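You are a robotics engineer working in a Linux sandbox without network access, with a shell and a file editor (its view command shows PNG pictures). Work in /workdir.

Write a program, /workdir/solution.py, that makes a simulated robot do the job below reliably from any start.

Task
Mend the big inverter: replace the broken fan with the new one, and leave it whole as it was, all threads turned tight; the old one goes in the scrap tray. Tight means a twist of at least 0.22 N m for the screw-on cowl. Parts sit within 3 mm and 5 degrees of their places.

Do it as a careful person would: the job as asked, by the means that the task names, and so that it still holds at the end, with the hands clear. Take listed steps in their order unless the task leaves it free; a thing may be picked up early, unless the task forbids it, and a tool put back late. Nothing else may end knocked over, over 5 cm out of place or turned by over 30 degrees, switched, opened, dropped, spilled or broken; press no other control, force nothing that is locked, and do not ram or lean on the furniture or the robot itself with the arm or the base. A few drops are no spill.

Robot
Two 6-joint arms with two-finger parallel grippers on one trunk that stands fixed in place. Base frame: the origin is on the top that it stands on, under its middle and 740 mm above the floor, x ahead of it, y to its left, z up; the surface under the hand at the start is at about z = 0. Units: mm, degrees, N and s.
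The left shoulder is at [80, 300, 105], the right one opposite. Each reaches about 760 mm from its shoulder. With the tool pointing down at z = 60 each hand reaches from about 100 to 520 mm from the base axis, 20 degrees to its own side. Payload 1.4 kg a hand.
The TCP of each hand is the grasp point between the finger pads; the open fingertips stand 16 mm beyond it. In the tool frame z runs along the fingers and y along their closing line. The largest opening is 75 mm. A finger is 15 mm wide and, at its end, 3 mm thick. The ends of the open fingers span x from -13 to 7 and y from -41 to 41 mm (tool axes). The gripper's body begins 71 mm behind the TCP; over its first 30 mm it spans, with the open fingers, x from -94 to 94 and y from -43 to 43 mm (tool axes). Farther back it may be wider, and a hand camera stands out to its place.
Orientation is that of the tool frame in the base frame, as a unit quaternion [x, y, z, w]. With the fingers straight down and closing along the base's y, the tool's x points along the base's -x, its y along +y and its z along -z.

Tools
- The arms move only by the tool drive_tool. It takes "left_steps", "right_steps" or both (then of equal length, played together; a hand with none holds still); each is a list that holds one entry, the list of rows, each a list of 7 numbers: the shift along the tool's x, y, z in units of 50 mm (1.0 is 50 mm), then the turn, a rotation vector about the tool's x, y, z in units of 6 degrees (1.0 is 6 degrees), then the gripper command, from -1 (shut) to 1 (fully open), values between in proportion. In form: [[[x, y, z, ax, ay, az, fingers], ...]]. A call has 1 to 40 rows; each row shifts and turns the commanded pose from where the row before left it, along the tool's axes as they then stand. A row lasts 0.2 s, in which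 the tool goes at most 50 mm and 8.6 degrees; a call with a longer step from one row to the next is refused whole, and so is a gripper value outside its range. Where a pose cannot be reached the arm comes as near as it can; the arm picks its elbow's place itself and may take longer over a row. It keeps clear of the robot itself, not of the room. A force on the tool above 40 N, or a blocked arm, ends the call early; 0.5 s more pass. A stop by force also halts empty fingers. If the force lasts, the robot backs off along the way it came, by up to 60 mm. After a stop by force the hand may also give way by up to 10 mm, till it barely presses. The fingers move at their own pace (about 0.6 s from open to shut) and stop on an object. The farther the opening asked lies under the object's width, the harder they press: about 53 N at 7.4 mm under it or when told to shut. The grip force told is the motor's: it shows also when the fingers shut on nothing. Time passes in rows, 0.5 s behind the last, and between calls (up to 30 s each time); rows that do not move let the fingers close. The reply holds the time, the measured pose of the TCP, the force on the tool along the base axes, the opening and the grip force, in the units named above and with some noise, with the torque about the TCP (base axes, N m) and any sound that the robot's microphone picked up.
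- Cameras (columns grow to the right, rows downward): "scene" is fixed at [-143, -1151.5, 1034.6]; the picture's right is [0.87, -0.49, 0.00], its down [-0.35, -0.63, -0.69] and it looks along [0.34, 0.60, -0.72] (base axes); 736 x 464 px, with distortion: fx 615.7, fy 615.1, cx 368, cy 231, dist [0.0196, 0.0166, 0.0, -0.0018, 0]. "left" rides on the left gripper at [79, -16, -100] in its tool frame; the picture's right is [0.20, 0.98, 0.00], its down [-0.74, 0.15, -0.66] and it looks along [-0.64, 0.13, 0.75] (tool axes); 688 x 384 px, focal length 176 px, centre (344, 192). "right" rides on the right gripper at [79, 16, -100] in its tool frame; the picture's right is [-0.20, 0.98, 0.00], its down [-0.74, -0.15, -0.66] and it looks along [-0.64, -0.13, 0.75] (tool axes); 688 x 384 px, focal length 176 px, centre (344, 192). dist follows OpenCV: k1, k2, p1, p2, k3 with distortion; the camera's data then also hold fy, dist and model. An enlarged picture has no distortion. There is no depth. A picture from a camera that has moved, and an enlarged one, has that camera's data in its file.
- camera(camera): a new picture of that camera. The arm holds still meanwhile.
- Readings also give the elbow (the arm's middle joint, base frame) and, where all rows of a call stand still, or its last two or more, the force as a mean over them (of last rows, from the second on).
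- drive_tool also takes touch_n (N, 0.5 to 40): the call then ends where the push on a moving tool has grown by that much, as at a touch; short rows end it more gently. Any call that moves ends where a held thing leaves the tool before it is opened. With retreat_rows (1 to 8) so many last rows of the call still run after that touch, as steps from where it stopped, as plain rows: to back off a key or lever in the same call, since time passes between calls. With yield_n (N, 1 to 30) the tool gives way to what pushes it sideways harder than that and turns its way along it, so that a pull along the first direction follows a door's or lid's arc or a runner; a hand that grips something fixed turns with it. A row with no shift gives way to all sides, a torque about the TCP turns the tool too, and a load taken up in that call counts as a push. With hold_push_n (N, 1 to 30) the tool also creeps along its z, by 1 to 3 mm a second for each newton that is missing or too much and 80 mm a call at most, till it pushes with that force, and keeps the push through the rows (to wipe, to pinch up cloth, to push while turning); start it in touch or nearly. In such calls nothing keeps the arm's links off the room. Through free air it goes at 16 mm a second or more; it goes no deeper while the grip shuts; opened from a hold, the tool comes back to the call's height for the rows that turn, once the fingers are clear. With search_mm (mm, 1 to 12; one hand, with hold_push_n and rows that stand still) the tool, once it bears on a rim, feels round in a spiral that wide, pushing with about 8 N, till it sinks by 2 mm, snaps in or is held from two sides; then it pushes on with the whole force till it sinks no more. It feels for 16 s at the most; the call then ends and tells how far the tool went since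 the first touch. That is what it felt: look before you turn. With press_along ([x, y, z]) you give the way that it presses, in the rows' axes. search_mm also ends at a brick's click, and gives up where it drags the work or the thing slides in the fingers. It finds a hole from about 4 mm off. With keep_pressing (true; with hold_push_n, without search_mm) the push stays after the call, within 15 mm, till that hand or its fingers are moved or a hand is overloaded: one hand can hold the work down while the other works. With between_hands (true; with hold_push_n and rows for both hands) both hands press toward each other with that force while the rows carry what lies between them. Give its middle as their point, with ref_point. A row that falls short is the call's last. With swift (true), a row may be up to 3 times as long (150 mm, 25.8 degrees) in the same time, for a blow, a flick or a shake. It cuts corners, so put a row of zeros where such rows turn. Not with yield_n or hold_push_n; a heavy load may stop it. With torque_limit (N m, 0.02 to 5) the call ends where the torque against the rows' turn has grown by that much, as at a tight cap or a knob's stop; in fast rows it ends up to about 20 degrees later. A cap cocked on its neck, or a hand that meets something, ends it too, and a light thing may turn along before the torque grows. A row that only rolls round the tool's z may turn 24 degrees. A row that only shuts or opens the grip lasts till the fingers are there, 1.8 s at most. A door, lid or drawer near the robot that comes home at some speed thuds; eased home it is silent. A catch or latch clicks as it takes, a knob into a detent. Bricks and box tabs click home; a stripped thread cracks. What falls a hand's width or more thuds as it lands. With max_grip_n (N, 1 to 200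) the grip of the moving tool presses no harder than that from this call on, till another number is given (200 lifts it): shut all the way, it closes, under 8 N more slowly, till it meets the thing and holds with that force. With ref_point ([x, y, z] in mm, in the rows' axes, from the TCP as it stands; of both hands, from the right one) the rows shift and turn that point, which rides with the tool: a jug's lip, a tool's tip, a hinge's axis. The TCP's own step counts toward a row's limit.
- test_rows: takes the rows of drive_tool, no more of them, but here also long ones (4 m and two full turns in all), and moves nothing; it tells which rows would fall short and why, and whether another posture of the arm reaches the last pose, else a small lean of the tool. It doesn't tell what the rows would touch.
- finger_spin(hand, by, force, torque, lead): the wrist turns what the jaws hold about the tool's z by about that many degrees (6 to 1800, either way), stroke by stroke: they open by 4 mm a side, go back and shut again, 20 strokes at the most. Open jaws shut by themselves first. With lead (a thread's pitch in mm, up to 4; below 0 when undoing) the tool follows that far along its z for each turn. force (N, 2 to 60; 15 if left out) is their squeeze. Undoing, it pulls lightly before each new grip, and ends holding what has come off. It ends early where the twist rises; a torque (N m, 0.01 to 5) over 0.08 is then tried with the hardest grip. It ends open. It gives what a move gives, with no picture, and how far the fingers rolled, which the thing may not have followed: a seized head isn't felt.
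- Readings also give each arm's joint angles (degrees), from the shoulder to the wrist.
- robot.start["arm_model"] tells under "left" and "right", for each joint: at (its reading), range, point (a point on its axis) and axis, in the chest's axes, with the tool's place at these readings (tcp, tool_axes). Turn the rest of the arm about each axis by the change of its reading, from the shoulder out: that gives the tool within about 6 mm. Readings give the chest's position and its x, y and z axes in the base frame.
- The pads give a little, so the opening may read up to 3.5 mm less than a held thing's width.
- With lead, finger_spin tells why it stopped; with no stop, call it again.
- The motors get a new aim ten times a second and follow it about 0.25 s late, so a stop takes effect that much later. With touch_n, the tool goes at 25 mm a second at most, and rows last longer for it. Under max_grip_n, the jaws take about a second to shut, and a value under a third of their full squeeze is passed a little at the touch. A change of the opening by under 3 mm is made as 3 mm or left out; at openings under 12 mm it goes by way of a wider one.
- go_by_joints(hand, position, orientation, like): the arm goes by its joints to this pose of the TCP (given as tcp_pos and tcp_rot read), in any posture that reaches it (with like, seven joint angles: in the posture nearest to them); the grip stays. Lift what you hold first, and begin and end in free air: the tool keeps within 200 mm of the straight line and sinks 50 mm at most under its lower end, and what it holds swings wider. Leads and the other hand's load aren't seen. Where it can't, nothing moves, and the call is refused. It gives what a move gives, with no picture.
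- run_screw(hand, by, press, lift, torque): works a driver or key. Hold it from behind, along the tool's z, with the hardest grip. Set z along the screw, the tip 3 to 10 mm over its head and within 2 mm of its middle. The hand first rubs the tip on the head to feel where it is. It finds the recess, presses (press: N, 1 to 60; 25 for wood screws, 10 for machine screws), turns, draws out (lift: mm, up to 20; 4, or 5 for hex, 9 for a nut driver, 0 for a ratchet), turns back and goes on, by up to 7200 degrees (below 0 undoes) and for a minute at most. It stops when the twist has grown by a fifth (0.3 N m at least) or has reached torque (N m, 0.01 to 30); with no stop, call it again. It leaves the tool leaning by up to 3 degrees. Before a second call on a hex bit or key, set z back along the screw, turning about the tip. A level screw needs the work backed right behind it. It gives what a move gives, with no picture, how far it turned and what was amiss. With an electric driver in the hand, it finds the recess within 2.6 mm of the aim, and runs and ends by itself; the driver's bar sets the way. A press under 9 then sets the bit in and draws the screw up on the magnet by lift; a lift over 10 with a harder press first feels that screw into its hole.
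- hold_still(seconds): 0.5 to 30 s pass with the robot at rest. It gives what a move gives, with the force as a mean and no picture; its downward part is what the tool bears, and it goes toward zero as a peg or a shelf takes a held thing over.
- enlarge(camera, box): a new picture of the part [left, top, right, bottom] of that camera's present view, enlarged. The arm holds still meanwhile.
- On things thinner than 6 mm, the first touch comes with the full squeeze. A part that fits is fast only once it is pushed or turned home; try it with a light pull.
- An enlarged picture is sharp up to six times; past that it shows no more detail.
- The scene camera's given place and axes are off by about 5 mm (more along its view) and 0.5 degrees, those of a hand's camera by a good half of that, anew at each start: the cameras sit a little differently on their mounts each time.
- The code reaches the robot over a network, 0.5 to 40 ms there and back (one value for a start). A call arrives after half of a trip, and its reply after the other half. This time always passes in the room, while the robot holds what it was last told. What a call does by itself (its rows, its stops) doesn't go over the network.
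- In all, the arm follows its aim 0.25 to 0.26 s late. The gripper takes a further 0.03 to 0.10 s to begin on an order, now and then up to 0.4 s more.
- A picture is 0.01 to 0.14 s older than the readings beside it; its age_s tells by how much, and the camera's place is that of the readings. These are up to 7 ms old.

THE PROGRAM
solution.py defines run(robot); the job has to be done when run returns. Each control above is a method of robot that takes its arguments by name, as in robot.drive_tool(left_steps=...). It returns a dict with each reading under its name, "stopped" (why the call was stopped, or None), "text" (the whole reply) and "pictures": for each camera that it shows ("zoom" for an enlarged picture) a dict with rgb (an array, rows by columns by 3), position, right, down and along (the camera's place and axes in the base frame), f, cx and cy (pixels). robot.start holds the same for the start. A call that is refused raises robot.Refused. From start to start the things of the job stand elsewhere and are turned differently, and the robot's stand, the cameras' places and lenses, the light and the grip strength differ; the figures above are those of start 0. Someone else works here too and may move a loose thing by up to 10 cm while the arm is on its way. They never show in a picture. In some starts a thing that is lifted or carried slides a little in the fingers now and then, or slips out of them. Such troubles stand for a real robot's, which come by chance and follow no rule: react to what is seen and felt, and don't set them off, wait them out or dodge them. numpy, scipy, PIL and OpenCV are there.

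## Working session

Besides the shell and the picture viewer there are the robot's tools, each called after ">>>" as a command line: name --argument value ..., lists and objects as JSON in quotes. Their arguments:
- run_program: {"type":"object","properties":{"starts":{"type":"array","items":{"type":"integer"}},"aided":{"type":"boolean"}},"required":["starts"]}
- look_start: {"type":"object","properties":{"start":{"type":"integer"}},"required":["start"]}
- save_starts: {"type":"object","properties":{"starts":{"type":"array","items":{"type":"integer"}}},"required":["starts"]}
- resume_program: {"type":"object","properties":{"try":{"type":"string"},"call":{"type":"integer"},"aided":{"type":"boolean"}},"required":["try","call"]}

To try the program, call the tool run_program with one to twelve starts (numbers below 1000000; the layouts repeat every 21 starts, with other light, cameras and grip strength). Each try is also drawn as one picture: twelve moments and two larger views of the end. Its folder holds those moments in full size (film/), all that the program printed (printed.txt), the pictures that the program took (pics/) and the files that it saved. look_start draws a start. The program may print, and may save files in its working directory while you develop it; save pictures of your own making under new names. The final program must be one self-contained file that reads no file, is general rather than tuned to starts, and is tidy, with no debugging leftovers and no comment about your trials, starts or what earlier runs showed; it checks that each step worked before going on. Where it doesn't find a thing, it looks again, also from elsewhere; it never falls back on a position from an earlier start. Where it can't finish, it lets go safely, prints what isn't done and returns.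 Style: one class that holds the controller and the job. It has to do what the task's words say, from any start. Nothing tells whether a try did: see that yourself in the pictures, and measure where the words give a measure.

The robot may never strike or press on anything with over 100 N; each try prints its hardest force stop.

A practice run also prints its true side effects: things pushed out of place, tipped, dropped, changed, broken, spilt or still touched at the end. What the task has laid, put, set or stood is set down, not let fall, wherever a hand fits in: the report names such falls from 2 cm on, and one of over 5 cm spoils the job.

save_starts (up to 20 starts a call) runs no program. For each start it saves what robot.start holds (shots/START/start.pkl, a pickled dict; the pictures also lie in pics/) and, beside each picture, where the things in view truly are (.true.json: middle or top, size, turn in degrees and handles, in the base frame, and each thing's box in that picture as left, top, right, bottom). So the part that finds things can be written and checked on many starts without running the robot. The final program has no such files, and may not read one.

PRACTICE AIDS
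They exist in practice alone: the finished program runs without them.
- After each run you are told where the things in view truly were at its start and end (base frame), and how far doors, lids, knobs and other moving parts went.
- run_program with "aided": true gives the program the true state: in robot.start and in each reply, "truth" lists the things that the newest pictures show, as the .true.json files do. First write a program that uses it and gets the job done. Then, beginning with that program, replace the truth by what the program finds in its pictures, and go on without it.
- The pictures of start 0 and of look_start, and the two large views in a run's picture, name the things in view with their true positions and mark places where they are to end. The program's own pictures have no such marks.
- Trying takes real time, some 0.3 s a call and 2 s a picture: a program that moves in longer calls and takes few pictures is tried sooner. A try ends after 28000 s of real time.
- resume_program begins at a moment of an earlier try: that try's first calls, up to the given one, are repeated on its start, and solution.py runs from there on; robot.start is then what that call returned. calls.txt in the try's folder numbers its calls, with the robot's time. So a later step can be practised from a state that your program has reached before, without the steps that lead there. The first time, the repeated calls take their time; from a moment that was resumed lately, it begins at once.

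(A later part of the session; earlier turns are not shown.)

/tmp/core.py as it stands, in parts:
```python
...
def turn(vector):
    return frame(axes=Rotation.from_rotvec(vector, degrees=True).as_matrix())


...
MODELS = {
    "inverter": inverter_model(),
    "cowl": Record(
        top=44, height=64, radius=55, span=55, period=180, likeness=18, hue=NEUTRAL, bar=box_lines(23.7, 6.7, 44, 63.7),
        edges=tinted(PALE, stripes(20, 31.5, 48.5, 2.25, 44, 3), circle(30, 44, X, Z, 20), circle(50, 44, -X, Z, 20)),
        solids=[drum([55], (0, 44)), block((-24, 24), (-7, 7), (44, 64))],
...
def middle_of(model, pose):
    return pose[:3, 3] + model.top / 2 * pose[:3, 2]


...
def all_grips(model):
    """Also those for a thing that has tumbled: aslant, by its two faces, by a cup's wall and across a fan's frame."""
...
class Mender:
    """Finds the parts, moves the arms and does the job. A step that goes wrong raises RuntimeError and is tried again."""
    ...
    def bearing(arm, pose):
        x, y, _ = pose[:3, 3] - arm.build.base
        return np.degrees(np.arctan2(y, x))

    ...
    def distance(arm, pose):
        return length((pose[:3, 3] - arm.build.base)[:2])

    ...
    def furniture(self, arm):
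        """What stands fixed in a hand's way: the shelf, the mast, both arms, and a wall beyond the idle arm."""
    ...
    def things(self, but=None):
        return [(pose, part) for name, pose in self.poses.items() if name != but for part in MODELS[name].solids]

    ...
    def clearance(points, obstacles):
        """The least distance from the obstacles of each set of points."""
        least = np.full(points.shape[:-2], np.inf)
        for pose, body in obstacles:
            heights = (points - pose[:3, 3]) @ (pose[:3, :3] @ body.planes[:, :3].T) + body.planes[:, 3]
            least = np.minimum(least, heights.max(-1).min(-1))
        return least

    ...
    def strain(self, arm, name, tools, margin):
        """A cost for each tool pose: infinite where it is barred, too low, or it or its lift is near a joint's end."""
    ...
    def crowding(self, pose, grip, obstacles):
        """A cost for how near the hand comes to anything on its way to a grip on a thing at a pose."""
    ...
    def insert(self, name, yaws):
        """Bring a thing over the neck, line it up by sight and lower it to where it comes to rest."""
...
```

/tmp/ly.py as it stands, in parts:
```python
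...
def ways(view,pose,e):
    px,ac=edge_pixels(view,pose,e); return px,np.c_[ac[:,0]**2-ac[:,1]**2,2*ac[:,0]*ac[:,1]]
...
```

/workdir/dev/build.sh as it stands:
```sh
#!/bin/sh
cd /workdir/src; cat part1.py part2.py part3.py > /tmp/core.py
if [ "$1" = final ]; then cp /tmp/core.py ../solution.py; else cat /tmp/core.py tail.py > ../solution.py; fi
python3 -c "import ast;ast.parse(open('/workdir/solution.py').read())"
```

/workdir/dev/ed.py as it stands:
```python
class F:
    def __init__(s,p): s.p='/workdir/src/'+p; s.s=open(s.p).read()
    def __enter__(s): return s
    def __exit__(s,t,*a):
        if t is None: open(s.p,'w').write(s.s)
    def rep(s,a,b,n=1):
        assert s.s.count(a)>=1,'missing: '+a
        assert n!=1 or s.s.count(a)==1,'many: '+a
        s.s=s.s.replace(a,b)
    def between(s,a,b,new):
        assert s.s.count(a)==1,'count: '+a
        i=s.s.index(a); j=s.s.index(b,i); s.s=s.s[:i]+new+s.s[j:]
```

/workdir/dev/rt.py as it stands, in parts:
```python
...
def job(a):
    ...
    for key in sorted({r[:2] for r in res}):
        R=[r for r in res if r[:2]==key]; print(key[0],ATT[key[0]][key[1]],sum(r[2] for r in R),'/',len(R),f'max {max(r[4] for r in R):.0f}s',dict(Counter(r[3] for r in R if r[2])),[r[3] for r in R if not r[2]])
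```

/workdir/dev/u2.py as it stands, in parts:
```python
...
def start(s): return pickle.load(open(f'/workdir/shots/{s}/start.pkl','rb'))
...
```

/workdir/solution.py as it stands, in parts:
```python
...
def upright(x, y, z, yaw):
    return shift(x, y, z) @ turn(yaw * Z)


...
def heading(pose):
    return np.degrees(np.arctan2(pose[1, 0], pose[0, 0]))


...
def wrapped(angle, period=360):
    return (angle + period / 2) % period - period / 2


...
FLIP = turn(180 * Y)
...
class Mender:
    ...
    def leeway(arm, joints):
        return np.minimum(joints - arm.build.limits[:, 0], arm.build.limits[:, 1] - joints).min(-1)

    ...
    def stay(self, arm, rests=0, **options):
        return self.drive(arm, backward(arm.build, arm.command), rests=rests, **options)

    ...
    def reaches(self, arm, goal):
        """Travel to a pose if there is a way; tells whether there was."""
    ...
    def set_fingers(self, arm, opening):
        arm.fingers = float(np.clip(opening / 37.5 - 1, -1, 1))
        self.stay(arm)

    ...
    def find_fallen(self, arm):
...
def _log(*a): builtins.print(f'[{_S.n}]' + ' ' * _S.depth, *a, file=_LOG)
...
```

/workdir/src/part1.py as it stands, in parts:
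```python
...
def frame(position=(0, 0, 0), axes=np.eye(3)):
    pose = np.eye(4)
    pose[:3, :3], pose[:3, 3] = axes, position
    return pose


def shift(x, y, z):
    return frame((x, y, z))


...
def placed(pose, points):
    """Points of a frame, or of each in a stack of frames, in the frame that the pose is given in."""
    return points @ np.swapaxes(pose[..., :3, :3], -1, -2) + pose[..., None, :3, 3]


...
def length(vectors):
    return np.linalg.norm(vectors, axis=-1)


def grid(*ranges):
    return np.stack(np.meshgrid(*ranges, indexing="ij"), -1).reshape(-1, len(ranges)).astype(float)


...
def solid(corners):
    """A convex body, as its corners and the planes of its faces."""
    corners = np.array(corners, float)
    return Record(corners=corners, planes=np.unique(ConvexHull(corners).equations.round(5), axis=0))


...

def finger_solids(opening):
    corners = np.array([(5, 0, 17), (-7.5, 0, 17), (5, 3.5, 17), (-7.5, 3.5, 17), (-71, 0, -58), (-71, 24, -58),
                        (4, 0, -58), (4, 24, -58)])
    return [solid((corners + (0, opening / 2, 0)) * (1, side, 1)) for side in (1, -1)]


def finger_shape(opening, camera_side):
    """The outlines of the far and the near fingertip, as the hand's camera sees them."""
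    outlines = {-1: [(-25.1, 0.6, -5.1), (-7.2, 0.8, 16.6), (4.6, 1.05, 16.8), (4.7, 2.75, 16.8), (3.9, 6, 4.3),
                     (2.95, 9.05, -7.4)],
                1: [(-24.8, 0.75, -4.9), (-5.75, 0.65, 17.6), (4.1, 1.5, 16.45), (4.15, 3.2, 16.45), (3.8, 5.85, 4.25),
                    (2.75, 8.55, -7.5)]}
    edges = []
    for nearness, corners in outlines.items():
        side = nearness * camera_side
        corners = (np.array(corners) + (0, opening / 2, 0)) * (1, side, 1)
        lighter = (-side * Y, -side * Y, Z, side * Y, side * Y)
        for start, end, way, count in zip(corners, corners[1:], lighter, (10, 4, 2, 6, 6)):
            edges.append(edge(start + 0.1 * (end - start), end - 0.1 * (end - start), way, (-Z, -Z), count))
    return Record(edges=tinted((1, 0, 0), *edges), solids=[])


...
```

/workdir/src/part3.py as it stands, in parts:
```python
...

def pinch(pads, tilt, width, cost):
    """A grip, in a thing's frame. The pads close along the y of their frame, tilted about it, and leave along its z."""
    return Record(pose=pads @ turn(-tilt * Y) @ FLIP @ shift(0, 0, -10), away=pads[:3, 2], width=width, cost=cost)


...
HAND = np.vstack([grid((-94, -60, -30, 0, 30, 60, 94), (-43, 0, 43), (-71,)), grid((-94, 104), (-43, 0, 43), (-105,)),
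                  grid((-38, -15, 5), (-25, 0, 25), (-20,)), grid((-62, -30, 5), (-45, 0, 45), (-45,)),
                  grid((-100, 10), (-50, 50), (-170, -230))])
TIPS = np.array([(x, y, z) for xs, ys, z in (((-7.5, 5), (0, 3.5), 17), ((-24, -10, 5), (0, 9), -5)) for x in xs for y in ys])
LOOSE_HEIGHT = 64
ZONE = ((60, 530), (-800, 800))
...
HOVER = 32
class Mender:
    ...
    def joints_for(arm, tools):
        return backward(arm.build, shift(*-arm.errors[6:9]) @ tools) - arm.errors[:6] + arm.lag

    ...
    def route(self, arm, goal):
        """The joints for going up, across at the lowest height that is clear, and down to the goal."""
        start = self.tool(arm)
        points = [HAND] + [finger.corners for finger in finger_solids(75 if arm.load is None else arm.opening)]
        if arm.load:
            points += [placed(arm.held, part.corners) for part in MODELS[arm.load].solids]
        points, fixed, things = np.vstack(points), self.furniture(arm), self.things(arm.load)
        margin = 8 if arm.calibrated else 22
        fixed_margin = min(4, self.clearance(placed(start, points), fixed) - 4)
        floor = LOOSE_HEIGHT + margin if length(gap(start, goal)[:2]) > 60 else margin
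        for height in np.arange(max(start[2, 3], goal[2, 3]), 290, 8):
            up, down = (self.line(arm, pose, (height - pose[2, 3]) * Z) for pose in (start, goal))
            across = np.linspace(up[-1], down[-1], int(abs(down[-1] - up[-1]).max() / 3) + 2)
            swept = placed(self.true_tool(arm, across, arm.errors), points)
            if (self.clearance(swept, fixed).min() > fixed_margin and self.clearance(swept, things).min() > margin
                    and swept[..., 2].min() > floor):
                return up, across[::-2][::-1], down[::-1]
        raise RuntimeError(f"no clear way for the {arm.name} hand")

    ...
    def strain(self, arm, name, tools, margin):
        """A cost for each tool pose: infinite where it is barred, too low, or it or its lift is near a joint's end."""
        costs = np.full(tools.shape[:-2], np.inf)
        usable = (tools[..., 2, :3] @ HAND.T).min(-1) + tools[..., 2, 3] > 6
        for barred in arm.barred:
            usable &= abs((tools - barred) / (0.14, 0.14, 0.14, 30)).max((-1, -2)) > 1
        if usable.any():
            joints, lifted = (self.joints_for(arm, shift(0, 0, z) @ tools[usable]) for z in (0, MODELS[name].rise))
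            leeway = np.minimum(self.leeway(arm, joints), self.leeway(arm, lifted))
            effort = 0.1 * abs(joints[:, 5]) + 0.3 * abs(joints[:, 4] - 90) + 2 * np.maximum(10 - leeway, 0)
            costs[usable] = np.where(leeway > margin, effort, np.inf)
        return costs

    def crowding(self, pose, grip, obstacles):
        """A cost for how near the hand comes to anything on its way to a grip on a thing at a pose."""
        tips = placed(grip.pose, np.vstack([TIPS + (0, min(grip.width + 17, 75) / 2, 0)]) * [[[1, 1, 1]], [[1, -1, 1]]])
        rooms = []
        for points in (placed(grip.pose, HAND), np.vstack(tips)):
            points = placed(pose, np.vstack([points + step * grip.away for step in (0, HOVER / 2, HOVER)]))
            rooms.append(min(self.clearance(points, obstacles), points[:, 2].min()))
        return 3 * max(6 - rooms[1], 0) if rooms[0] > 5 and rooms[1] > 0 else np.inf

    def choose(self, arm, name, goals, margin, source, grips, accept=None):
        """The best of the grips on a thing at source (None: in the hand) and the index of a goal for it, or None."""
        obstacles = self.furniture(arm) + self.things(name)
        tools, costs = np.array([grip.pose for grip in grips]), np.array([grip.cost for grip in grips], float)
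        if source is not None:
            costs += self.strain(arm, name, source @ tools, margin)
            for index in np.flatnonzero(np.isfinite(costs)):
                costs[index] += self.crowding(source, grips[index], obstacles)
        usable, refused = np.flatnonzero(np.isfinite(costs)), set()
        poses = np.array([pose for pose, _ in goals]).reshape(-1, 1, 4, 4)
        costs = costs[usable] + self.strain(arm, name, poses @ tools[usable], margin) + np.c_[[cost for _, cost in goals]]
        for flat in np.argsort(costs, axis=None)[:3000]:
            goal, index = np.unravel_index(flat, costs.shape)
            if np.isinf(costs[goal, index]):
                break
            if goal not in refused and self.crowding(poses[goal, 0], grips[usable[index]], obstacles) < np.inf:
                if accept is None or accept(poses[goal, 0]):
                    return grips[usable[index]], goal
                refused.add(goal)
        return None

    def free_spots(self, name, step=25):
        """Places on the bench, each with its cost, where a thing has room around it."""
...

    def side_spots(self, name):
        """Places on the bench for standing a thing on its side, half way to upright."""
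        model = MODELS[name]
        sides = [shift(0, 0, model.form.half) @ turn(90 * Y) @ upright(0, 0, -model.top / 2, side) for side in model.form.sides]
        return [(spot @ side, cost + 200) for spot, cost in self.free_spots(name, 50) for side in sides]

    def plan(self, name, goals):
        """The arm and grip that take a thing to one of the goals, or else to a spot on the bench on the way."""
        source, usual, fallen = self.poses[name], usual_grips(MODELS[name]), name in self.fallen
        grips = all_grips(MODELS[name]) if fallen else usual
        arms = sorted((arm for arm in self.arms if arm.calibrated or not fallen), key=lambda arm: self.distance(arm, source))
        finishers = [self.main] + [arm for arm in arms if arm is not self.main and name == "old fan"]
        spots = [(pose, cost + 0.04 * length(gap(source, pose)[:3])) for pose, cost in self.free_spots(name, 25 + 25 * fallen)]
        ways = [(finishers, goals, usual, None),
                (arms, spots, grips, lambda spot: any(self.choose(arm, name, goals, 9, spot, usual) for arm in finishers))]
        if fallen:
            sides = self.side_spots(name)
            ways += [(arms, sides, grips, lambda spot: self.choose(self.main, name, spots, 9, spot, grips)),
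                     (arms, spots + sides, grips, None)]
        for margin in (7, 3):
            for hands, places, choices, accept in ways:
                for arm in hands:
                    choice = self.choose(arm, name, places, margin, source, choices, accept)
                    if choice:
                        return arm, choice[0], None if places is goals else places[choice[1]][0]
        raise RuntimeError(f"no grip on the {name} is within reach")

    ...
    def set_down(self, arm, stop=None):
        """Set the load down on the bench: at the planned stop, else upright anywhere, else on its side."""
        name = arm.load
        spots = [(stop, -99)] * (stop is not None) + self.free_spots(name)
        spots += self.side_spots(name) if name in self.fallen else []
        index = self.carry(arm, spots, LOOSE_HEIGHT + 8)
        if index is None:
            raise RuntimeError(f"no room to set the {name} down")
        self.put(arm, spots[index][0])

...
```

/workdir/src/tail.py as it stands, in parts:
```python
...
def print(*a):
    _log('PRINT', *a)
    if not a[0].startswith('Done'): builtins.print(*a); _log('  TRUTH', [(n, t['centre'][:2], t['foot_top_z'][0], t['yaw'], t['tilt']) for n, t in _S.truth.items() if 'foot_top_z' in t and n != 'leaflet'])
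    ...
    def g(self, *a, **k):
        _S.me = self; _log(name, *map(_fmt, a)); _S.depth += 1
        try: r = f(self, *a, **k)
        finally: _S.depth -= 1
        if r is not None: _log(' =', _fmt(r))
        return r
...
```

```bash
cd /workdir; cat > /tmp/g.py <<'E'
import sys; sys.path.insert(0,'/workdir/dev')
from rt import *
np.set_printoptions(precision=1,suppress=True)
_plan=Mender.plan
def plan(m,name,goals):
    a=m.main; src=m.poses[name]; G=all_grips(MODELS[name]); ob=m.furniture(a)+m.things(name); T=np.array([src@g.pose for g in G])
    st=m.strain(a,name,T,3); cr=np.array([m.crowding(src,g,ob) for g in G]); W=np.array([g.width for g in G]); mid=middle_of(MODELS[name],src)
    ax=(turn(-m.bearing(a,src)*Z)@src)[:3,2]
    print('  r%.0f'%m.distance(a,src),'axis(local)',ax,'room',m.clearance(mid[None],ob).round(),{int(w):(int(np.isfinite(st[W==w]).sum()),int(np.isfinite(cr[W==w]).sum()),int(np.isfinite((st+cr)[W==w]).sum())) for w in set(W)})
    return _plan(m,name,goals)
Mender.plan=plan
for a in [(10,'cowl',1,501),(4,'filter',0,200),(6,'new fan',0,300),(2,'new fan',2,102),(4,'new fan',2,202),(14,'new fan',2,702),(0,'new fan',3,3),(10,'new fan',3,503),(14,'new fan',3,703),(4,'new fan',4,204)]: print(job(a))
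E
python3 /tmp/g.py
```

```text
  r347 axis(local) [ 1.  -0.2  0. ] room 115.0 {48: (0, 0, 0), 44: (4, 24, 4), 4: (6, 4, 2), 14: (0, 0, 0)}
  r349 axis(local) [ 1.  -0.1  0. ] room 113.0 {48: (0, 0, 0), 44: (0, 21, 0), 4: (4, 2, 1), 14: (0, 0, 0)}
  r349 axis(local) [ 1.  -0.1  0. ] room 113.0 {48: (0, 0, 0), 44: (0, 21, 0), 4: (4, 2, 1), 14: (0, 0, 0)}
  r349 axis(local) [ 1.  -0.1  0. ] room 113.0 {48: (0, 0, 0), 44: (0, 21, 0), 4: (4, 2, 1), 14: (0, 0, 0)}
  r349 axis(local) [ 1.  -0.1  0. ] room 113.0 {48: (0, 0, 0), 44: (0, 21, 0), 4: (4, 2, 1), 14: (0, 0, 0)}
('cowl', 1, 0, '10/501 w4>90 w4>90 w4>90 w4>90 w4>90', 7.18937349319458)
  r403 axis(local) [-0. -0. -1.] room 75.0 {17: (0, 0, 0), 19: (0, 0, 0), 4: (35, 46, 28)}
  r587 axis(local) [1. 0. 0.] room 155.0 {17: (0, 0, 0), 19: (0, 8, 0), 4: (8, 5, 4)}
  r587 axis(local) [1. 0. 0.] room 155.0 {17: (0, 0, 0), 19: (0, 8, 0), 4: (8, 5, 4)}
  r587 axis(local) [1. 0. 0.] room 155.0 {17: (0, 0, 0), 19: (0, 8, 0), 4: (8, 5, 4)}
  r587 axis(local) [1. 0. 0.] room 155.0 {17: (0, 0, 0), 19: (0, 8, 0), 4: (8, 5, 4)}
('filter', 0, 0, '4/200 w4>90 w4>90 w4>90 w4>90 w4>90', 16.331069469451904)
  r460 axis(local) [0.4 0.9 0. ] room 46.0 {25: (1, 0, 0), 12: (0, 0, 0), 36: (0, 0, 0), 60: (7, 0, 0)}
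('new fan', 0, 0, '6/300 r460  NOGRIP', 0.3029642105102539)
  r439 axis(local) [ 0.5  0.2 -0.8] room 55.0 {25: (0, 0, 0), 12: (0, 0, 0), 36: (0, 0, 0), 60: (12, 5, 0)}
('new fan', 2, 0, '2/102 r439  NOGRIP', 0.3473529815673828)
  r386 axis(local) [ 0.5 -0.1 -0.8] room 94.0 {25: (0, 0, 0), 12: (0, 0, 0), 36: (0, 0, 0), 60: (13, 5, 4)}
('new fan', 2, 0, '4/202 r386  NOGRIP', 0.38539814949035645)
  r201 axis(local) [ 0.6 -0.  -0.8] room 78.0 {25: (0, 0, 0), 12: (0, 0, 0), 36: (0, 0, 0), 60: (14, 12, 8)}
('new fan', 2, 0, '14/702 r201  NOGRIP', 0.3998754024505615)
  r181 axis(local) [ 0.6  0.6 -0.6] room 46.0 {25: (0, 1, 0), 12: (0, 0, 0), 36: (0, 0, 0), 60: (13, 6, 5)}
('new fan', 3, 0, '0/3 r181  NOGRIP', 0.3706207275390625)
  r241 axis(local) [ 0.3  0.7 -0.6] room 61.0 {25: (1, 0, 0), 12: (0, 0, 0), 36: (0, 0, 0), 60: (15, 0, 0)}
('new fan', 3, 0, '10/503 r241  NOGRIP', 0.3469254970550537)
  r454 axis(local) [-0.7  0.4 -0.6] room 43.0 {25: (4, 0, 0), 12: (0, 0, 0), 36: (0, 0, 0), 60: (4, 0, 0)}
('new fan', 3, 0, '14/703 r454  NOGRIP', 0.321990966796875)
  r322 axis(local) [-1.   0.1  0.1] room 31.0 {25: (0, 9, 0), 12: (3, 0, 0), 36: (3, 0, 0), 60: (9, 0, 0)}
('new fan', 4, 0, '4/204 r322  NOGRIP', 0.35596680641174316)
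```

```bash
cd /workdir; cat > /tmp/e.py <<'E'
import sys; sys.path.insert(0,'/workdir/dev')
from ed import F
with F('part1.py') as f:
    f.between('def finger_solids','def finger_shape','''def finger_points(opening, sides=(1, -1)):
    depth, back, out, side = grid(np.linspace(0, 1, 5), (0, 0.5, 1), (0, 1), sides).T
    return np.c_[5 - back * (12.5 + 63.5 * depth), side * (opening / 2 + out * (3.5 + 20.5 * depth)), 17 - 75 * depth]


def finger_solids(opening):
    return [solid(finger_points(opening, [side])) for side in (1, -1)]


''')
with F('part3.py') as f:
    f.between('TIPS = ','LOOSE_HEIGHT','')
    f.rep('''                  grid((-38, -15, 5), (-25, 0, 25), (-20,)), grid((-62, -30, 5), (-45, 0, 45), (-45,)),
''','')
    f.rep('''[HAND] + [finger.corners for finger in finger_solids(75 if arm.load is None else arm.opening)]''','''[HAND, finger_points(75 if arm.load is None else arm.opening)]''')
    f.between('        tips = placed(grip.pose','    def choose','''        rooms = []
        for points in (HAND, finger_points(min(grip.width + 17, 75))):
            points = placed(pose, np.vstack([placed(grip.pose, points) + step * grip.away for step in (0, HOVER)]))
            rooms.append(min(self.clearance(points, obstacles), points[:, 2].min()))
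        return 3 * max(6 - rooms[1], 0) if rooms[0] > 5 and rooms[1] > 0 else np.inf

''')
    f.rep('''            joints, lifted = (self.joints_for(arm, shift(0, 0, z) @ tools[usable]) for z in (0, MODELS[name].rise))''','''            rise = 10 if name in self.fallen else MODELS[name].rise
            joints, lifted = (self.joints_for(arm, shift(0, 0, z) @ tools[usable]) for z in (0, rise))''')
    f.between('    def side_spots','    def plan','''    def halfway_spots(self, name):
        """Places for a tumbled thing on its way to upright: on its side, else as it lies, best with its top to the arm."""
        model, arm, places = MODELS[name], self.main, []
        corners = np.vstack([part.corners for part in model.solids])
        attitudes = [(turn(90 * Y) @ turn(side * Z), 200) for side in model.form.sides] + [(self.poses[name], 400)]
        for attitude, penalty in attitudes:
            attitude = frame(-middle_of(model, attitude)) @ attitude
            attitude[2, 3] -= placed(attitude, corners)[:, 2].min()
            places += [(spot @ attitude, cost + penalty) for spot, cost in self.free_spots(name, 50)]
        poses = np.array([pose for pose, _ in places]).reshape(-1, 4, 4)
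        outward = (poses[:, :3, 3] - arm.build.base)[:, :2]
        awkward = 0.4 * abs(length(outward) - 300) + 50 * (poses[:, :2, 2] * outward).sum(1) / length(outward)
        return [(pose, cost + extra) for (pose, cost), extra in zip(places, awkward)]

''')
    f.rep('''            sides = self.side_spots(name)
            ways += [(arms, sides, grips, lambda spot: self.choose(self.main, name, spots, 9, spot, grips)),
                     (arms, spots + sides, grips, None)]
''','''            ways.append((arms, spots + self.halfway_spots(name), grips, None))
''')
    f.rep('self.side_spots(name) if','self.halfway_spots(name) if')
E
python3 /tmp/e.py; dev/build.sh; timeout 570 python3 dev/rt.py 16
```

```text
cowl (155, 0) 5 / 16 max 1s {'w4>90 w44>90 w48>0': 2, 'w4>90 w44>90 w14>0': 2, 'w4>90 w48>0': 1} ['0/0 w4>90 w44>90 w44>90 w44>90 w44>90', '2/100 w4>90 w44>90 w44>90 w44>90 w44>90', '4/200 w44>90 w44>90 w44>90 w44>90 w44>90', '6/300 w44>90 w44>90 w44>90 w44>90 w44>90', '8/400 w4>90 w44>90 w44>90 w44>90 w44>90', '10/500 w4>90 w44>90 w44>90 w44>90 w44>90', '18/900 w44>90 w44>90 w44>90 w44>90 w44>90', '20/1000 w44>90 w44>90 w44>90 w44>90 w44>90', '1/1100 w4>90 w44>90 w44>90 w44>90 w44>90', '5/1300 w4>90 w44>90 w44>90 w44>90 w44>90', '7/1400 w4>90 w44>90 w44>90 w44>90 w44>90']
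cowl (90, None) 5 / 16 max 1s {'w14>0': 2, 'w44>90 w14>0': 2, 'w44>90 w48>0': 1} ['0/1 w44>90 w44>90 w44>90 w44>90 w44>90', '2/101 w44>90 w44>90 w44>90 w44>90 w44>90', '6/301 w44>90 w44>90 w44>90 w44>90 w44>90', '8/401 w44>90 w44>90 w44>90 w44>90 w44>90', '10/501 w44>90 w44>90 w44>90 w44>90 w44>90', '12/601 w44>90 w44>90 w44>90 w44>90 w44>90', '16/801 w44>90 w44>90 w44>90 w44>90 w44>90', '20/1001 w44>90 w44>90 w44>90 w44>90 w44>90', '5/1301 w44>90 w44>90 w44>90 w44>90 w44>90', '7/1401 w44>90 w44>90 w44>90 w44>90 w44>90', '9/1501 w4>90 w44>90 w44>90 w44>90 w44>90']
cowl (180, 0) 5 / 16 max 1s {'w4>90 w44>90 w48>0': 1, 'w4>90 w44>90 w14>0': 3, 'w4>90 w14>0': 1} ['0/2 w4>90 w44>90 w44>90 w44>90 w44>90', '2/102 w4>90 w44>90 w44>90 w44>90 w44>90', '4/202 w4>90 w44>90 w44>90 w44>90 w44>90', '6/302 w4>90 w44>90 w44>90 w44>90 w44>90', '8/402 w4>90 w44>90 w44>90 w44>90 w44>90', '10/502 w4>90 w44>90 w44>90 w44>90 w44>90', '16/802 w4>90 w44>90 w44>90 w44>90 w44>90', '1/1102 w4>90 w44>90 w44>90 w44>90 w44>90', '5/1302 w4>90 w44>90 w44>90 w44>90 w44>90', '7/1402 w4>90 w44>90 w44>90 w44>90 w44>90', '9/1502 w4>90 w44>90 w44>90 w44>90 w44>90']
filter (180, 0) 13 / 16 max 2s {'w4>90 w17>0': 4, 'w4>90 w19>90 w17>0': 9} ['8/400 w4>90 w19>90 w19>90 w19>90 w19>90', '5/1300 w4>90 w19>90 w19>90 w19>90 w19>90', '7/1400 w4>90 w19>90 w19>90 w19>90 w19>90']
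filter (90, None) 13 / 16 max 2s {'w19>90 w17>0': 10, 'w17>0': 3} ['0/1 w19>90 w19>90 w19>90 w19>90 w19>90', '5/1301 w19>90 w19>90 w19>90 w19>90 w19>90', '7/1401 w19>90 w19>90 w19>90 w19>90 w19>90']
filter (157, 0) 12 / 16 max 1s {'w4>90 w19>90 w17>0': 8, 'w19>90 w17>0': 1, 'w4>90 w17>0': 3} ['0/2 w4>90 w19>90 w19>90 w19>90 w19>90', '8/402 w4>90 w19>90 w19>90 w19>90 w19>90', '5/1302 w4>90 w19>90 w19>90 w19>90 w19>90', '7/1402 w4>90 w19>90 w19>90 w19>90 w19>90']
new fan (90, 0) 14 / 16 max 1s {'w25>90 w60>0': 4, 'w12>0': 2, 'w25>90 w12>0': 1, 'w60>0': 2, 'w60>90 w60>90 w60>0': 1, 'w60>90 w60>0': 3, 'w25>90 w60>90 w60>0': 1} ['6/300 r460  NOGRIP', '7/1400 w60>90 w60>90 w60>90 w60>90 w60>90']
new fan (90, 90) 13 / 16 max 1s {'w60>90 w60>0': 5, 'w60>0': 5, 'w25>90 w60>0': 3} ['10/501 w25>90 w60>90 w60>90 w60>90 w60>90', '18/901 w25>90 w60>90 w60>90 w60>90 w60>90', '7/1401 w60>90 w60>90 w60>90 w60>90 w60>90']
new fan (146, 90) 13 / 16 max 1s {'w60>90 w60>0': 5, 'w60>146 w60>90 w60>90 w60>0': 2, 'w60>146 w60>90 w36>0': 1, 'w60>90 w60>90 w60>0': 5} ['10/502 w60>90 w60>90 w60>90 w60>90 w60>90', '18/902 r457  NOGRIP', '7/1402 w60>90 w60>90 w60>90 w60>90 w60>90']
new fan (127, 0) 12 / 16 max 1s {'w60>127 w60>90 w60>0': 1, 'w60>90 w60>0': 4, 'w25>90 w60>0': 4, 'w60>90 w60>90 w12>0': 1, 'w60>90 w60>90 w60>0': 2} ['10/503 r241  NOGRIP', '14/703 r454  NOGRIP', '18/903 w60>90 w60>90 w60>90 w60>90 w60>90', '7/1403 w25>90 w60>90 w60>90 w60>90 w60>90']
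new fan (-1, None) 15 / 16 max 1s {'w25>90 w60>0': 5, 'w25>90 w60>90 w60>0': 1, 'w12>0': 6, 'w36>0': 2, 'w60>90 w60>0': 1} ['7/1404 w25>90 w60>90 w60>90 w60>90 w60>90']
```

```bash
cd /workdir; cat > /tmp/e.py <<'E'
import sys; sys.path.insert(0,'/workdir/dev')
from ed import F
with F('part3.py') as f:
    f.between('    def halfway_spots','    def plan','''    def halfway_spots(self, name):
        """Places for a tumbled thing, on its side or else as it lies; best those from which one move rights it."""
        model, arm, spots, places = MODELS[name], self.main, self.free_spots(name, 50), []
        corners = np.vstack([part.corners for part in model.solids])
        attitudes = [(turn(90 * Y) @ turn(side * Z), 200) for side in model.form.sides] + [(self.poses[name], 400)]
        for attitude, penalty in attitudes:
            attitude = frame(-middle_of(model, attitude)) @ attitude
            attitude[2, 3] -= placed(attitude, corners)[:, 2].min()
            places += [(spot @ attitude, cost + penalty) for spot, cost in spots]
        tools = np.array([grip.pose for grip in all_grips(model)])
        righting = np.isfinite(self.strain(arm, name, stacked(spots) @ tools, 7)).any(0)
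        onward = self.strain(arm, name, stacked(places) @ tools[righting], 9).min(1, initial=np.inf)
        outward, tops = (stacked(places)[:, 0, :2, 3] - arm.build.base[:2]), stacked(places)[:, 0, :2, 2]
        awkward = 150 + 0.4 * abs(length(outward) - 300) + 50 * (tops * outward).sum(1) / length(outward)
        return [(pose, cost + extra) for (pose, cost), extra in zip(places, np.minimum(onward, awkward))]

''')
    f.rep('''        poses = np.array([pose for pose, _ in goals]).reshape(-1, 1, 4, 4)
''','''        poses = stacked(goals)
''')
    f.rep('''def pinch(''','''def stacked(goals):
    """The poses of a list of (pose, cost), shaped to be combined with each of some grips."""
    return np.array([pose for pose, _ in goals]).reshape(-1, 1, 4, 4)


def pinch(''')
E
python3 /tmp/e.py; dev/build.sh; timeout 570 python3 dev/rt.py 16
```

```text
cowl (155, 0) 6 / 16 max 1s {'w44>90 w14>0': 1, 'w44>90 w48>0': 1, 'w4>90 w14>0': 2, 'w4>90 w48>0': 1, 'w4>90 w44>90 w14>0': 1} ['0/0 w4>90 w44>90 w44>90 w44>90 w44>90', '2/100 w4>90 w44>90 w44>90 w44>90 w44>90', '12/600 w4>90 w44>90 w44>90 w44>90 w44>90', '14/700 w4>90 w44>90 w44>90 w44>90 w44>90', '18/900 w44>90 w44>90 w44>90 w44>90 w44>90', '20/1000 w44>90 w44>90 w44>90 w44>90 w44>90', '1/1100 w4>90 w44>90 w44>90 w44>90 w44>90', '5/1300 w4>90 w44>90 w44>90 w44>90 w44>90', '7/1400 w4>90 w44>90 w44>90 w44>90 w44>90', '9/1500 w4>90 w44>90 w44>90 w44>90 w44>90']
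cowl (90, None) 3 / 16 max 1s {'w14>0': 2, 'w44>90 w14>0': 1} ['0/1 w44>90 w44>90 w44>90 w44>90 w44>90', '2/101 w44>90 w44>90 w44>90 w44>90 w44>90', '8/401 w44>90 w44>90 w44>90 w44>90 w44>90', '10/501 w44>90 w44>90 w44>90 w44>90 w44>90', '12/601 w44>90 w44>90 w44>90 w44>90 w44>90', '14/701 w44>90 w44>90 w44>90 w44>90 w44>90', '16/801 w44>90 w44>90 w44>90 w44>90 w44>90', '18/901 w44>90 w44>90 w44>90 w44>90 w44>90', '20/1001 w44>90 w44>90 w44>90 w44>90 w44>90', '3/1201 w44>90 w44>90 w44>90 w44>90 w44>90', '5/1301 w44>90 w44>90 w44>90 w44>90 w44>90', '7/1401 w44>90 w44>90 w44>90 w44>90 w44>90', '9/1501 w4>90 w44>90 w44>90 w44>90 w44>90']
cowl (180, 0) 2 / 16 max 1s {'w4>90 w14>0': 2} ['0/2 w4>90 w44>90 w44>90 w44>90 w44>90', '2/102 w4>90 w44>90 w44>90 w44>90 w44>90', '4/202 w4>90 w44>90 w44>90 w44>90 w44>90', '6/302 w4>90 w44>90 w44>90 w44>90 w44>90', '10/502 w4>90 w44>90 w44>90 w44>90 w44>90', '12/602 w4>90 w44>90 w44>90 w44>90 w44>90', '14/702 w4>90 w44>90 w44>90 w44>90 w44>90', '16/802 w4>90 w44>90 w44>90 w44>90 w44>90', '18/902 w4>90 w44>90 w44>90 w44>90 w44>90', '1/1102 w4>90 w44>90 w44>90 w44>90 w44>90', '3/1202 w4>90 w44>90 w44>90 w44>90 w44>90', '5/1302 w4>90 w44>90 w44>90 w44>90 w44>90', '7/1402 w4>90 w44>90 w44>90 w44>90 w44>90', '9/1502 w4>90 w44>90 w44>90 w44>90 w44>90']
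filter (180, 0) 3 / 16 max 3s {'w4>90 w17>0': 2, 'w4>90 w19>90 w17>0': 1} ['0/0 w4>90 w19>90 w19>90 w19>90 w19>90', '2/100 w4>90 w19>90 w19>90 w19>90 w19>90', '4/200 w4>90 w19>90 w19>90 w19>90 w19>90', '6/300 w4>90 w19>90 w19>90 w19>90 w19>90', '8/400 w4>90 w19>90 w19>90 w19>90 w19>90', '12/600 w4>90 w19>90 w19>90 w19>90 w19>90', '14/700 w4>90 w19>90 w19>90 w19>90 w19>90', '16/800 w4>90 w19>90 w19>90 w19>90 w19>90', '18/900 w4>90 w19>90 w19>90 w19>90 w19>90', '1/1100 w4>90 w19>90 w19>90 w19>90 w19>90', '3/1200 w4>90 w19>90 w19>90 w19>90 w19>90', '5/1300 w4>90 w19>90 w19>90 w19>90 w19>90', '9/1500 w4>90 w19>90 w19>90 w19>90 w19>90']
filter (90, None) 5 / 16 max 3s {'w17>0': 3, 'w19>90 w17>0': 2} ['0/1 w19>90 w19>90 w19>90 w19>90 w19>90', '2/101 w19>90 w19>90 w19>90 w19>90 w19>90', '6/301 w19>90 w19>90 w19>90 w19>90 w19>90', '8/401 w19>90 w19>90 w19>90 w19>90 w19>90', '10/501 w19>90 w19>90 w19>90 w19>90 w19>90', '14/701 w19>90 w19>90 w19>90 w19>90 w19>90', '16/801 w19>90 w19>90 w19>90 w19>90 w19>90', '20/1001 w19>90 w19>90 w19>90 w19>90 w19>90', '1/1101 w19>90 w19>90 w19>90 w19>90 w19>90', '5/1301 w19>90 w19>90 w19>90 w19>90 w19>90', '9/1501 w19>90 w19>90 w19>90 w19>90 w19>90']
filter (157, 0) 2 / 16 max 3s {'w4>90 w17>0': 1, 'w4>90 w19>90 w17>0': 1} ['0/2 w4>90 w19>90 w19>90 w19>90 w19>90', '2/102 w4>90 w19>90 w19>90 w19>90 w19>90', '4/202 w4>90 w19>90 w19>90 w19>90 w19>90', '6/302 w4>90 w19>90 w19>90 w19>90 w19>90', '8/402 w4>90 w19>90 w19>90 w19>90 w19>90', '10/502 w4>90 w19>90 w19>90 w19>90 w19>90', '12/602 w19>90 w19>90 w19>90 w19>90 w19>90', '14/702 w4>90 w19>90 w19>90 w19>90 w19>90', '16/802 w4>90 w19>90 w19>90 w19>90 w19>90', '18/902 w4>90 w19>90 w19>90 w19>90 w19>90', '1/1102 w4>90 w19>90 w19>90 w19>90 w19>90', '3/1202 w4>90 w19>90 w19>90 w19>90 w19>90', '5/1302 w4>90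 w19>90 w19>90 w19>90 w19>90', '9/1502 w4>90 w19>90 w19>90 w19>90 w19>90']
new fan (90, 0) 6 / 16 max 2s {'w12>0': 2, 'w60>0': 2, 'w60>90 w60>0': 2} ['0/0 w60>90 w60>90 w60>90 w60>90 w60>90', '2/100 w25>90 w60>90 w60>90 w60>90 w60>90', '6/300 r460  NOGRIP', '8/400 w25>90 w60>90 w60>90 w60>90 w60>90', '12/600 w60>90 w60>90 w60>90 w60>90 w60>90', '14/700 w60>90 w60>90 w60>90 w60>90 w60>90', '16/800 w60>90 w60>90 w60>90 w60>90 w60>90', '20/1000 w60>90 w60>90 w60>90 w60>90 w60>90', '1/1100 w60>90 w60>90 w60>90 w60>90 w60>90', '3/1200 w25>90 w25>90 w60>90 w60>90 w60>90']
new fan (90, 90) 8 / 16 max 2s {'w60>0': 5, 'w60>90 w60>0': 2, 'w25>90 w60>0': 1} ['0/1 w60>90 w60>90 w60>90 w60>90 w60>90', '4/201 w25>90 w60>90 w60>90 w60>90 w60>90', '12/601 w60>90 w60>90 w60>90 w60>90 w60>90', '14/701 w25>90 w60>90 w60>90 w60>90 w60>90', '16/801 w60>90 w60>90 w60>90 w60>90 w60>90', '18/901 w25>90 w60>90 w60>90 w60>90 w60>90', '1/1101 w60>90 w60>90 w60>90 w60>90 w60>90', '5/1301 w60>90 w60>90 w60>90 w60>90 w60>90']
new fan (146, 90) 6 / 16 max 2s {'w60>146 w60>90 w60>0': 1, 'w60>90 w60>0': 2, 'w60>146 w60>90 w36>0': 1, 'w60>90 w60>90 w36>0': 1, 'w60>90 w36>0': 1} ['0/2 w60>90 w60>90 w60>90 w60>90 w60>90', '2/102 w60>146 w60>90 w60>90 w60>90 w60>90', '6/302 w60>90 w60>90 w60>90 w60>90 w60>90', '8/402 w60>90 w60>90 w60>90 w60>90 w60>90', '12/602 w60>90 w60>90 w60>90 w60>90 w60>90', '16/802 w60>90 w60>90 w60>90 w60>90 w60>90', '18/902 r457  NOGRIP', '1/1102 w60>90 w60>90 w60>90 w60>90 w60>90', '3/1202 w60>90 w60>90 w60>90 w60>90 w60>90', '5/1302 w60>90 w60>90 w60>90 w60>90 w60>90']
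new fan (127, 0) 2 / 16 max 2s {'w25>90 w60>0': 1, 'w60>90 w60>90 w60>0': 1} ['0/3 w60>127 w60>90 w60>90 w60>90 w60>90', '2/103 w60>90 w60>90 w60>90 w60>90 w60>90', '4/203 w60>90 w60>90 w60>90 w60>90 w60>90', '6/303 w25>90 w60>90 w60>90 w60>90 w60>90', '8/403 w60>90 w60>90 w60>90 w60>90 w60>90', '10/503 r241  NOGRIP', '12/603 w60>90 w60>90 w60>90 w60>90 w60>90', '14/703 r454  NOGRIP', '16/803 w60>90 w60>90 w60>90 w60>90 w60>90', '18/903 w60>90 w60>90 w60>90 w60>90 w60>90', '20/1003 w25>90 w60>90 w60>90 w60>90 w60>90', '1/1103 w60>90 w60>90 w60>90 w60>90 w60>90', '3/1203 w60>90 w60>90 w60>90 w60>90 w60>90', '5/1303 w60>90 w60>90 w60>90 w60>90 w60>90']
new fan (-1, None) 12 / 16 max 2s {'w25>90 w36>0': 2, 'w12>0': 6, 'w25>90 w12>0': 1, 'w36>0': 2, 'w25>90 w60>90 w60>0': 1} ['0/4 w25>90 w60>90 w60>90 w60>90 w60>90', '6/304 w25>90 w60>90 w60>90 w60>90 w60>90', '14/704 w25>90 w60>90 w60>90 w60>90 w60>90', '5/1304 w60>90 w60>90 w60>90 w60>90 w60>90']
```

```bash
cd /workdir; cat > /tmp/e.py <<'E'
import sys; sys.path.insert(0,'/workdir/dev')
from ed import F
with F('part3.py') as f:
    f.between('''        tools = np.array([grip.pose for grip in all_grips(model)])''','    def plan','''        outward, tops = (stacked(places)[:, 0, :2, 3] - self.main.build.base[:2]), stacked(places)[:, 0, :2, 2]
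        awkward = 0.3 * abs(length(outward) - 330) + 25 * (tops * outward).sum(1) / length(outward)
        return [(pose, cost + extra) for (pose, cost), extra in zip(places, awkward)]

''')
    f.rep('''best those from which one move rights it."""
        model, arm, spots, places = MODELS[name], self.main, self.free_spots(name, 50), []''','''best with its top toward the arm."""
        model, spots, places = MODELS[name], self.free_spots(name, 50), []''')
    f.rep('''            ways.append((arms, spots + self.halfway_spots(name), grips, None))
''','''            halfway = self.halfway_spots(name)
            ways += [(arms, halfway, grips, lambda spot: self.choose(self.main, name, spots, 9, spot, grips)),
                     (arms, spots + halfway, grips, None)]
''')
E
python3 /tmp/e.py; dev/build.sh; sed -i 's/\[r\[3\] for r in R if not r\[2\]\])/[r[3][:34] for r in R if not r[2]][:4])/' dev/rt.py; timeout 570 python3 dev/rt.py 12
```

```text
cowl (155, 0) 12 / 12 max 9s {'w4>90 w14>0': 4, 'w4>90 w48>0': 3, 'w44>90 w48>0': 4, 'w4>90 w44>90 w48>0': 1} []
cowl (90, None) 12 / 12 max 0s {'w44>90 w14>0': 6, 'w44>90 w48>0': 4, 'w14>0': 2} []
cowl (180, 0) 12 / 12 max 10s {'w4>90 w14>0': 9, 'w4>90 w48>0': 2, 'w4>90 w44>90 w48>0': 1} []
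filter (180, 0) 12 / 12 max 8s {'w4>90 w17>0': 11, 'w4>90 w19>90 w17>0': 1} []
filter (90, None) 12 / 12 max 1s {'w19>90 w17>0': 10, 'w17>0': 2} []
filter (157, 0) 12 / 12 max 16s {'w4>90 w17>0': 8, 'w4>90 w19>90 w17>0': 3, 'w19>90 w17>0': 1} []
new fan (90, 0) 11 / 12 max 0s {'w25>90 w60>0': 5, 'w12>0': 2, 'w60>0': 1, 'w60>90 w60>0': 3} ['6/300 r460  NOGRIP']
new fan (90, 90) 12 / 12 max 0s {'w60>90 w60>0': 4, 'w60>0': 4, 'w25>90 w60>0': 4} []
new fan (146, 90) 11 / 12 max 8s {'w60>90 w36>0': 3, 'w60>146 w60>90 w36>0': 2, 'w60>90 w60>0': 5, 'w60>146 w60>90 w60>0': 1} ['18/902 r457  NOGRIP']
new fan (127, 0) 10 / 12 max 5s {'w60>127 w60>90 w60>0': 1, 'w60>90 w60>0': 4, 'w25>90 w60>0': 3, 'w60>90 w12>0': 2} ['10/503 r241  NOGRIP', '14/703 r454  NOGRIP']
new fan (-1, None) 12 / 12 max 0s {'w25>90 w60>0': 6, 'w12>0': 4, 'w36>0': 2} []
```

```bash
cd /workdir; cat > src/inject.py <<'E'


# ---- development: drop parts on purpose to exercise the recovery
_carry = Mender.carry
def _k(m, arm, goals, height):
    name = arm.load
    if not hasattr(_S, 'rng'):
        _S.rng = np.random.default_rng(int(abs(np.sum(m.robot.start['pictures']['scene']['position'])) * 100))
        _S.todo = {n: _S.rng.choice(['edge', 'tilted'], p=[0.6, 0.4]) for n in _S.rng.choice(['cowl', 'filter', 'old fan', 'new fan'], 3, replace=False)}
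    kind, rng = _S.todo.pop(name, None), _S.rng
    for _ in range(30 * (kind is not None)):
        if kind == 'edge':
            off = upright(0, 0, 0, rng.uniform(0, 360)) @ shift(rng.uniform(10, 95), 0, 0); now = m.tool(arm)
            p = m.poses['inverter'][:3, 3] + off[:3, 3] + Z * (rng.uniform(108, 120) + 16 * (name == 'cowl')); tool = frame(p, (now @ arm.held)[:3, :3]) @ np.linalg.inv(arm.held)
            tool = upright(*p[:2], 0, wrapped(m.bearing(arm, tool) - heading(tool @ FLIP) + rng.uniform(-40, 40))) @ shift(*-p[:2], 0) @ tool
            if not m.reaches(arm, tool): continue
        else:
            spots = sorted(m.free_spots(name), key=lambda s: s[1]); s = spots[rng.integers(len(spots) // 3)][0]
            if not 260 < m.distance(arm, s) < 420: continue
            over = upright(*s[:2, 3], 130, m.bearing(arm, s))
            tool = over @ turn(-rng.uniform(75, 112) * Y) @ turn(rng.uniform(-60, 60) * Z) @ FLIP
            if m.leeway(arm, m.joints_for(arm, tool))[0] < 3 or m.clearance(placed(tool, HAND), m.things(name) + m.furniture(arm)) < 15 or placed(tool, HAND)[:, 2].min() < 15 or not m.reaches(arm, tool): continue
        _log('INJECT', name, kind); builtins.print('inject', name, kind); arm.load = None; m.set_fingers(arm, 75); m.stay(arm, 5); arm.load = name
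        m.find_fallen(arm)
    return _carry(m, arm, goals, height)
Mender.carry = _k
E
dev/build.sh; cat src/inject.py >> solution.py
```

```text
(no output)
```

>>> run_program --starts '[48,49,50,51]' --aided true

```text
start 48: the program ran to its end; ended at 745 s after 570 calls; force stops 0; side effects: mend fan is still touched; picture: runs/026_start48/film.png
truly, at the start (base frame, mm): big inverter middle [344.0, -263.0, 49.0], turned -73.0 degrees; new fan middle [334.0, -36.0, 21.0], turned -41.0 degrees; screw-on cowl middle [357.0, -306.0, 118.0], turned -73.0 degrees; mend scrap top [256.0, -532.0, 4.0], turned -81.0 degrees; scrap tray middle [256.0, -532.0, 15.0], turned -81.0 degrees; leaflet middle [658.0, -331.0, 203.0], turned -92.0 degrees
truly, at the end (base frame, mm): big inverter middle [343.0, -267.0, 49.0], turned -74.0 degrees; dust filter middle [206.0, -381.0, 17.0], turned -60.0 degrees; new fan middle [478.0, -55.0, 49.0], turned 89.0 degrees; screw-on cowl middle [426.0, -508.0, 32.0], turned -119.0 degrees; broken fan middle [257.0, -528.0, 25.0], turned -81.0 degrees; mend scrap top [257.0, -532.0, 4.0], turned -81.0 degrees; leaflet middle [658.0, -331.0, 203.0], turned -92.0 degrees
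inject filter edge
Setback: the filter slipped out of the hand.
inject old fan edge
Setback: the old fan slipped out of the hand.
inject new fan tilted
Setback: the new fan slipped out of the hand.
Setback: something is in the way of the new fan.
Setback: something is in the way of the new fan.
Setback: something is in the way of the new fan.
Not done: fit the new fan, put the filter back, screw the cowl on tight.
Setback: something is in the way of the new fan.
Setback: something is in the way of the new fan.
Setback: something is in the way of the new fan.
Setback: something is in the way of the new fan.
The right hand stays where it is: something is in the way of the new fan.

start 49: the program ran to its end; ended at 671 s after 530 calls; force stops 0; side effects: none; picture: runs/026_start49/film.png
truly, at the start (base frame, mm): big inverter middle [323.0, -196.0, 49.0], turned -158.0 degrees; new fan middle [133.0, 89.0, 21.0], turned -63.0 degrees; screw-on cowl middle [282.0, -213.0, 118.0], turned -154.0 degrees; leaflet middle [657.0, -190.0, 203.0], turned -91.0 degrees; scrap tray middle [210.0, -457.0, 15.0], turned -124.0 degrees
truly, at the end (base frame, mm): big inverter middle [323.0, -196.0, 49.0], turned -158.0 degrees; dust filter middle [406.0, -363.0, 17.0], turned -119.0 degrees; new fan middle [133.0, 89.0, 21.0], turned -63.0 degrees; screw-on cowl middle [255.0, -16.0, 32.0], turned -118.0 degrees; broken fan middle [126.0, -67.0, 30.0], turned 121.0 degrees; mend scrap top [216.0, -452.0, 4.0], turned -126.0 degrees; scrap tray middle [216.0, -452.0, 15.0], turned -126.0 degrees; leaflet middle [657.0, -190.0, 203.0], turned -91.0 degrees
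inject filter edge
Setback: the filter slipped out of the hand.
inject old fan edge
Setback: the old fan slipped out of the hand.
Setback: something is in the way of the old fan.
Setback: something is in the way of the old fan.
Setback: something is in the way of the old fan.
Not done: scrap the old fan, fit the new fan, put the filter back, screw the cowl on tight.

start 50: the program ran to its end; ended at 2307 s after 1323 calls; force stops 0; side effects: none; picture: runs/026_start50/film.png
truly, at the start (base frame, mm): big inverter middle [243.0, -153.0, 49.0], turned -78.0 degrees; new fan middle [460.0, 61.0, 21.0], turned -74.0 degrees; screw-on cowl middle [252.0, -197.0, 118.0], turned -77.0 degrees; mend scrap top [435.0, -467.0, 4.0], turned -127.0 degrees; scrap tray middle [435.0, -467.0, 15.0], turned -127.0 degrees; leaflet middle [658.0, -163.0, 203.0], turned -92.0 degrees
truly, at the end (base frame, mm): big inverter middle [243.0, -153.0, 49.0], turned -78.0 degrees; new fan middle [252.0, -197.0, 76.0], turned -77.0 degrees; screw-on cowl middle [252.0, -197.0, 118.0], turned -63.0 degrees; broken fan middle [437.0, -470.0, 25.0], turned -127.0 degrees; mend scrap top [435.0, -467.0, 4.0], turned -127.0 degrees; scrap tray middle [435.0, -467.0, 15.0], turned -127.0 degrees; leaflet middle [658.0, -163.0, 203.0], turned -92.0 degrees
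inject cowl edge
Setback: the cowl slipped out of the hand.
inject filter edge
Setback: the filter slipped out of the hand.
Setback: the filter could not be set aside.
Setback: the filter slipped out of the hand.

start 51: the program ran to its end; ended at 827 s after 623 calls; force stops 0; side effects: none; picture: runs/026_start51/film.png
truly, at the start (base frame, mm): big inverter middle [344.0, -149.0, 49.0], turned -96.0 degrees; new fan middle [99.0, 9.0, 21.0], turned 87.0 degrees; screw-on cowl middle [339.0, -194.0, 118.0], turned -88.0 degrees; mend scrap top [297.0, -566.0, 4.0], turned -53.0 degrees; scrap tray middle [297.0, -566.0, 15.0], turned -53.0 degrees; leaflet middle [645.0, -235.0, 203.0], turned -93.0 degrees
truly, at the end (base frame, mm): big inverter middle [344.0, -149.0, 49.0], turned -96.0 degrees; screw-on cowl middle [340.0, -194.0, 118.0], turned -66.0 degrees; broken fan middle [296.0, -567.0, 25.0], turned 126.0 degrees; mend scrap top [297.0, -566.0, 4.0], turned -53.0 degrees; scrap tray middle [297.0, -566.0, 15.0], turned -53.0 degrees; leaflet middle [645.0, -235.0, 203.0], turned -93.0 degrees
inject filter edge
Setback: the filter slipped out of the hand.
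inject old fan edge
Setback: the old fan slipped out of the hand.
inject new fan edge
Setback: the new fan slipped out of the hand.
```

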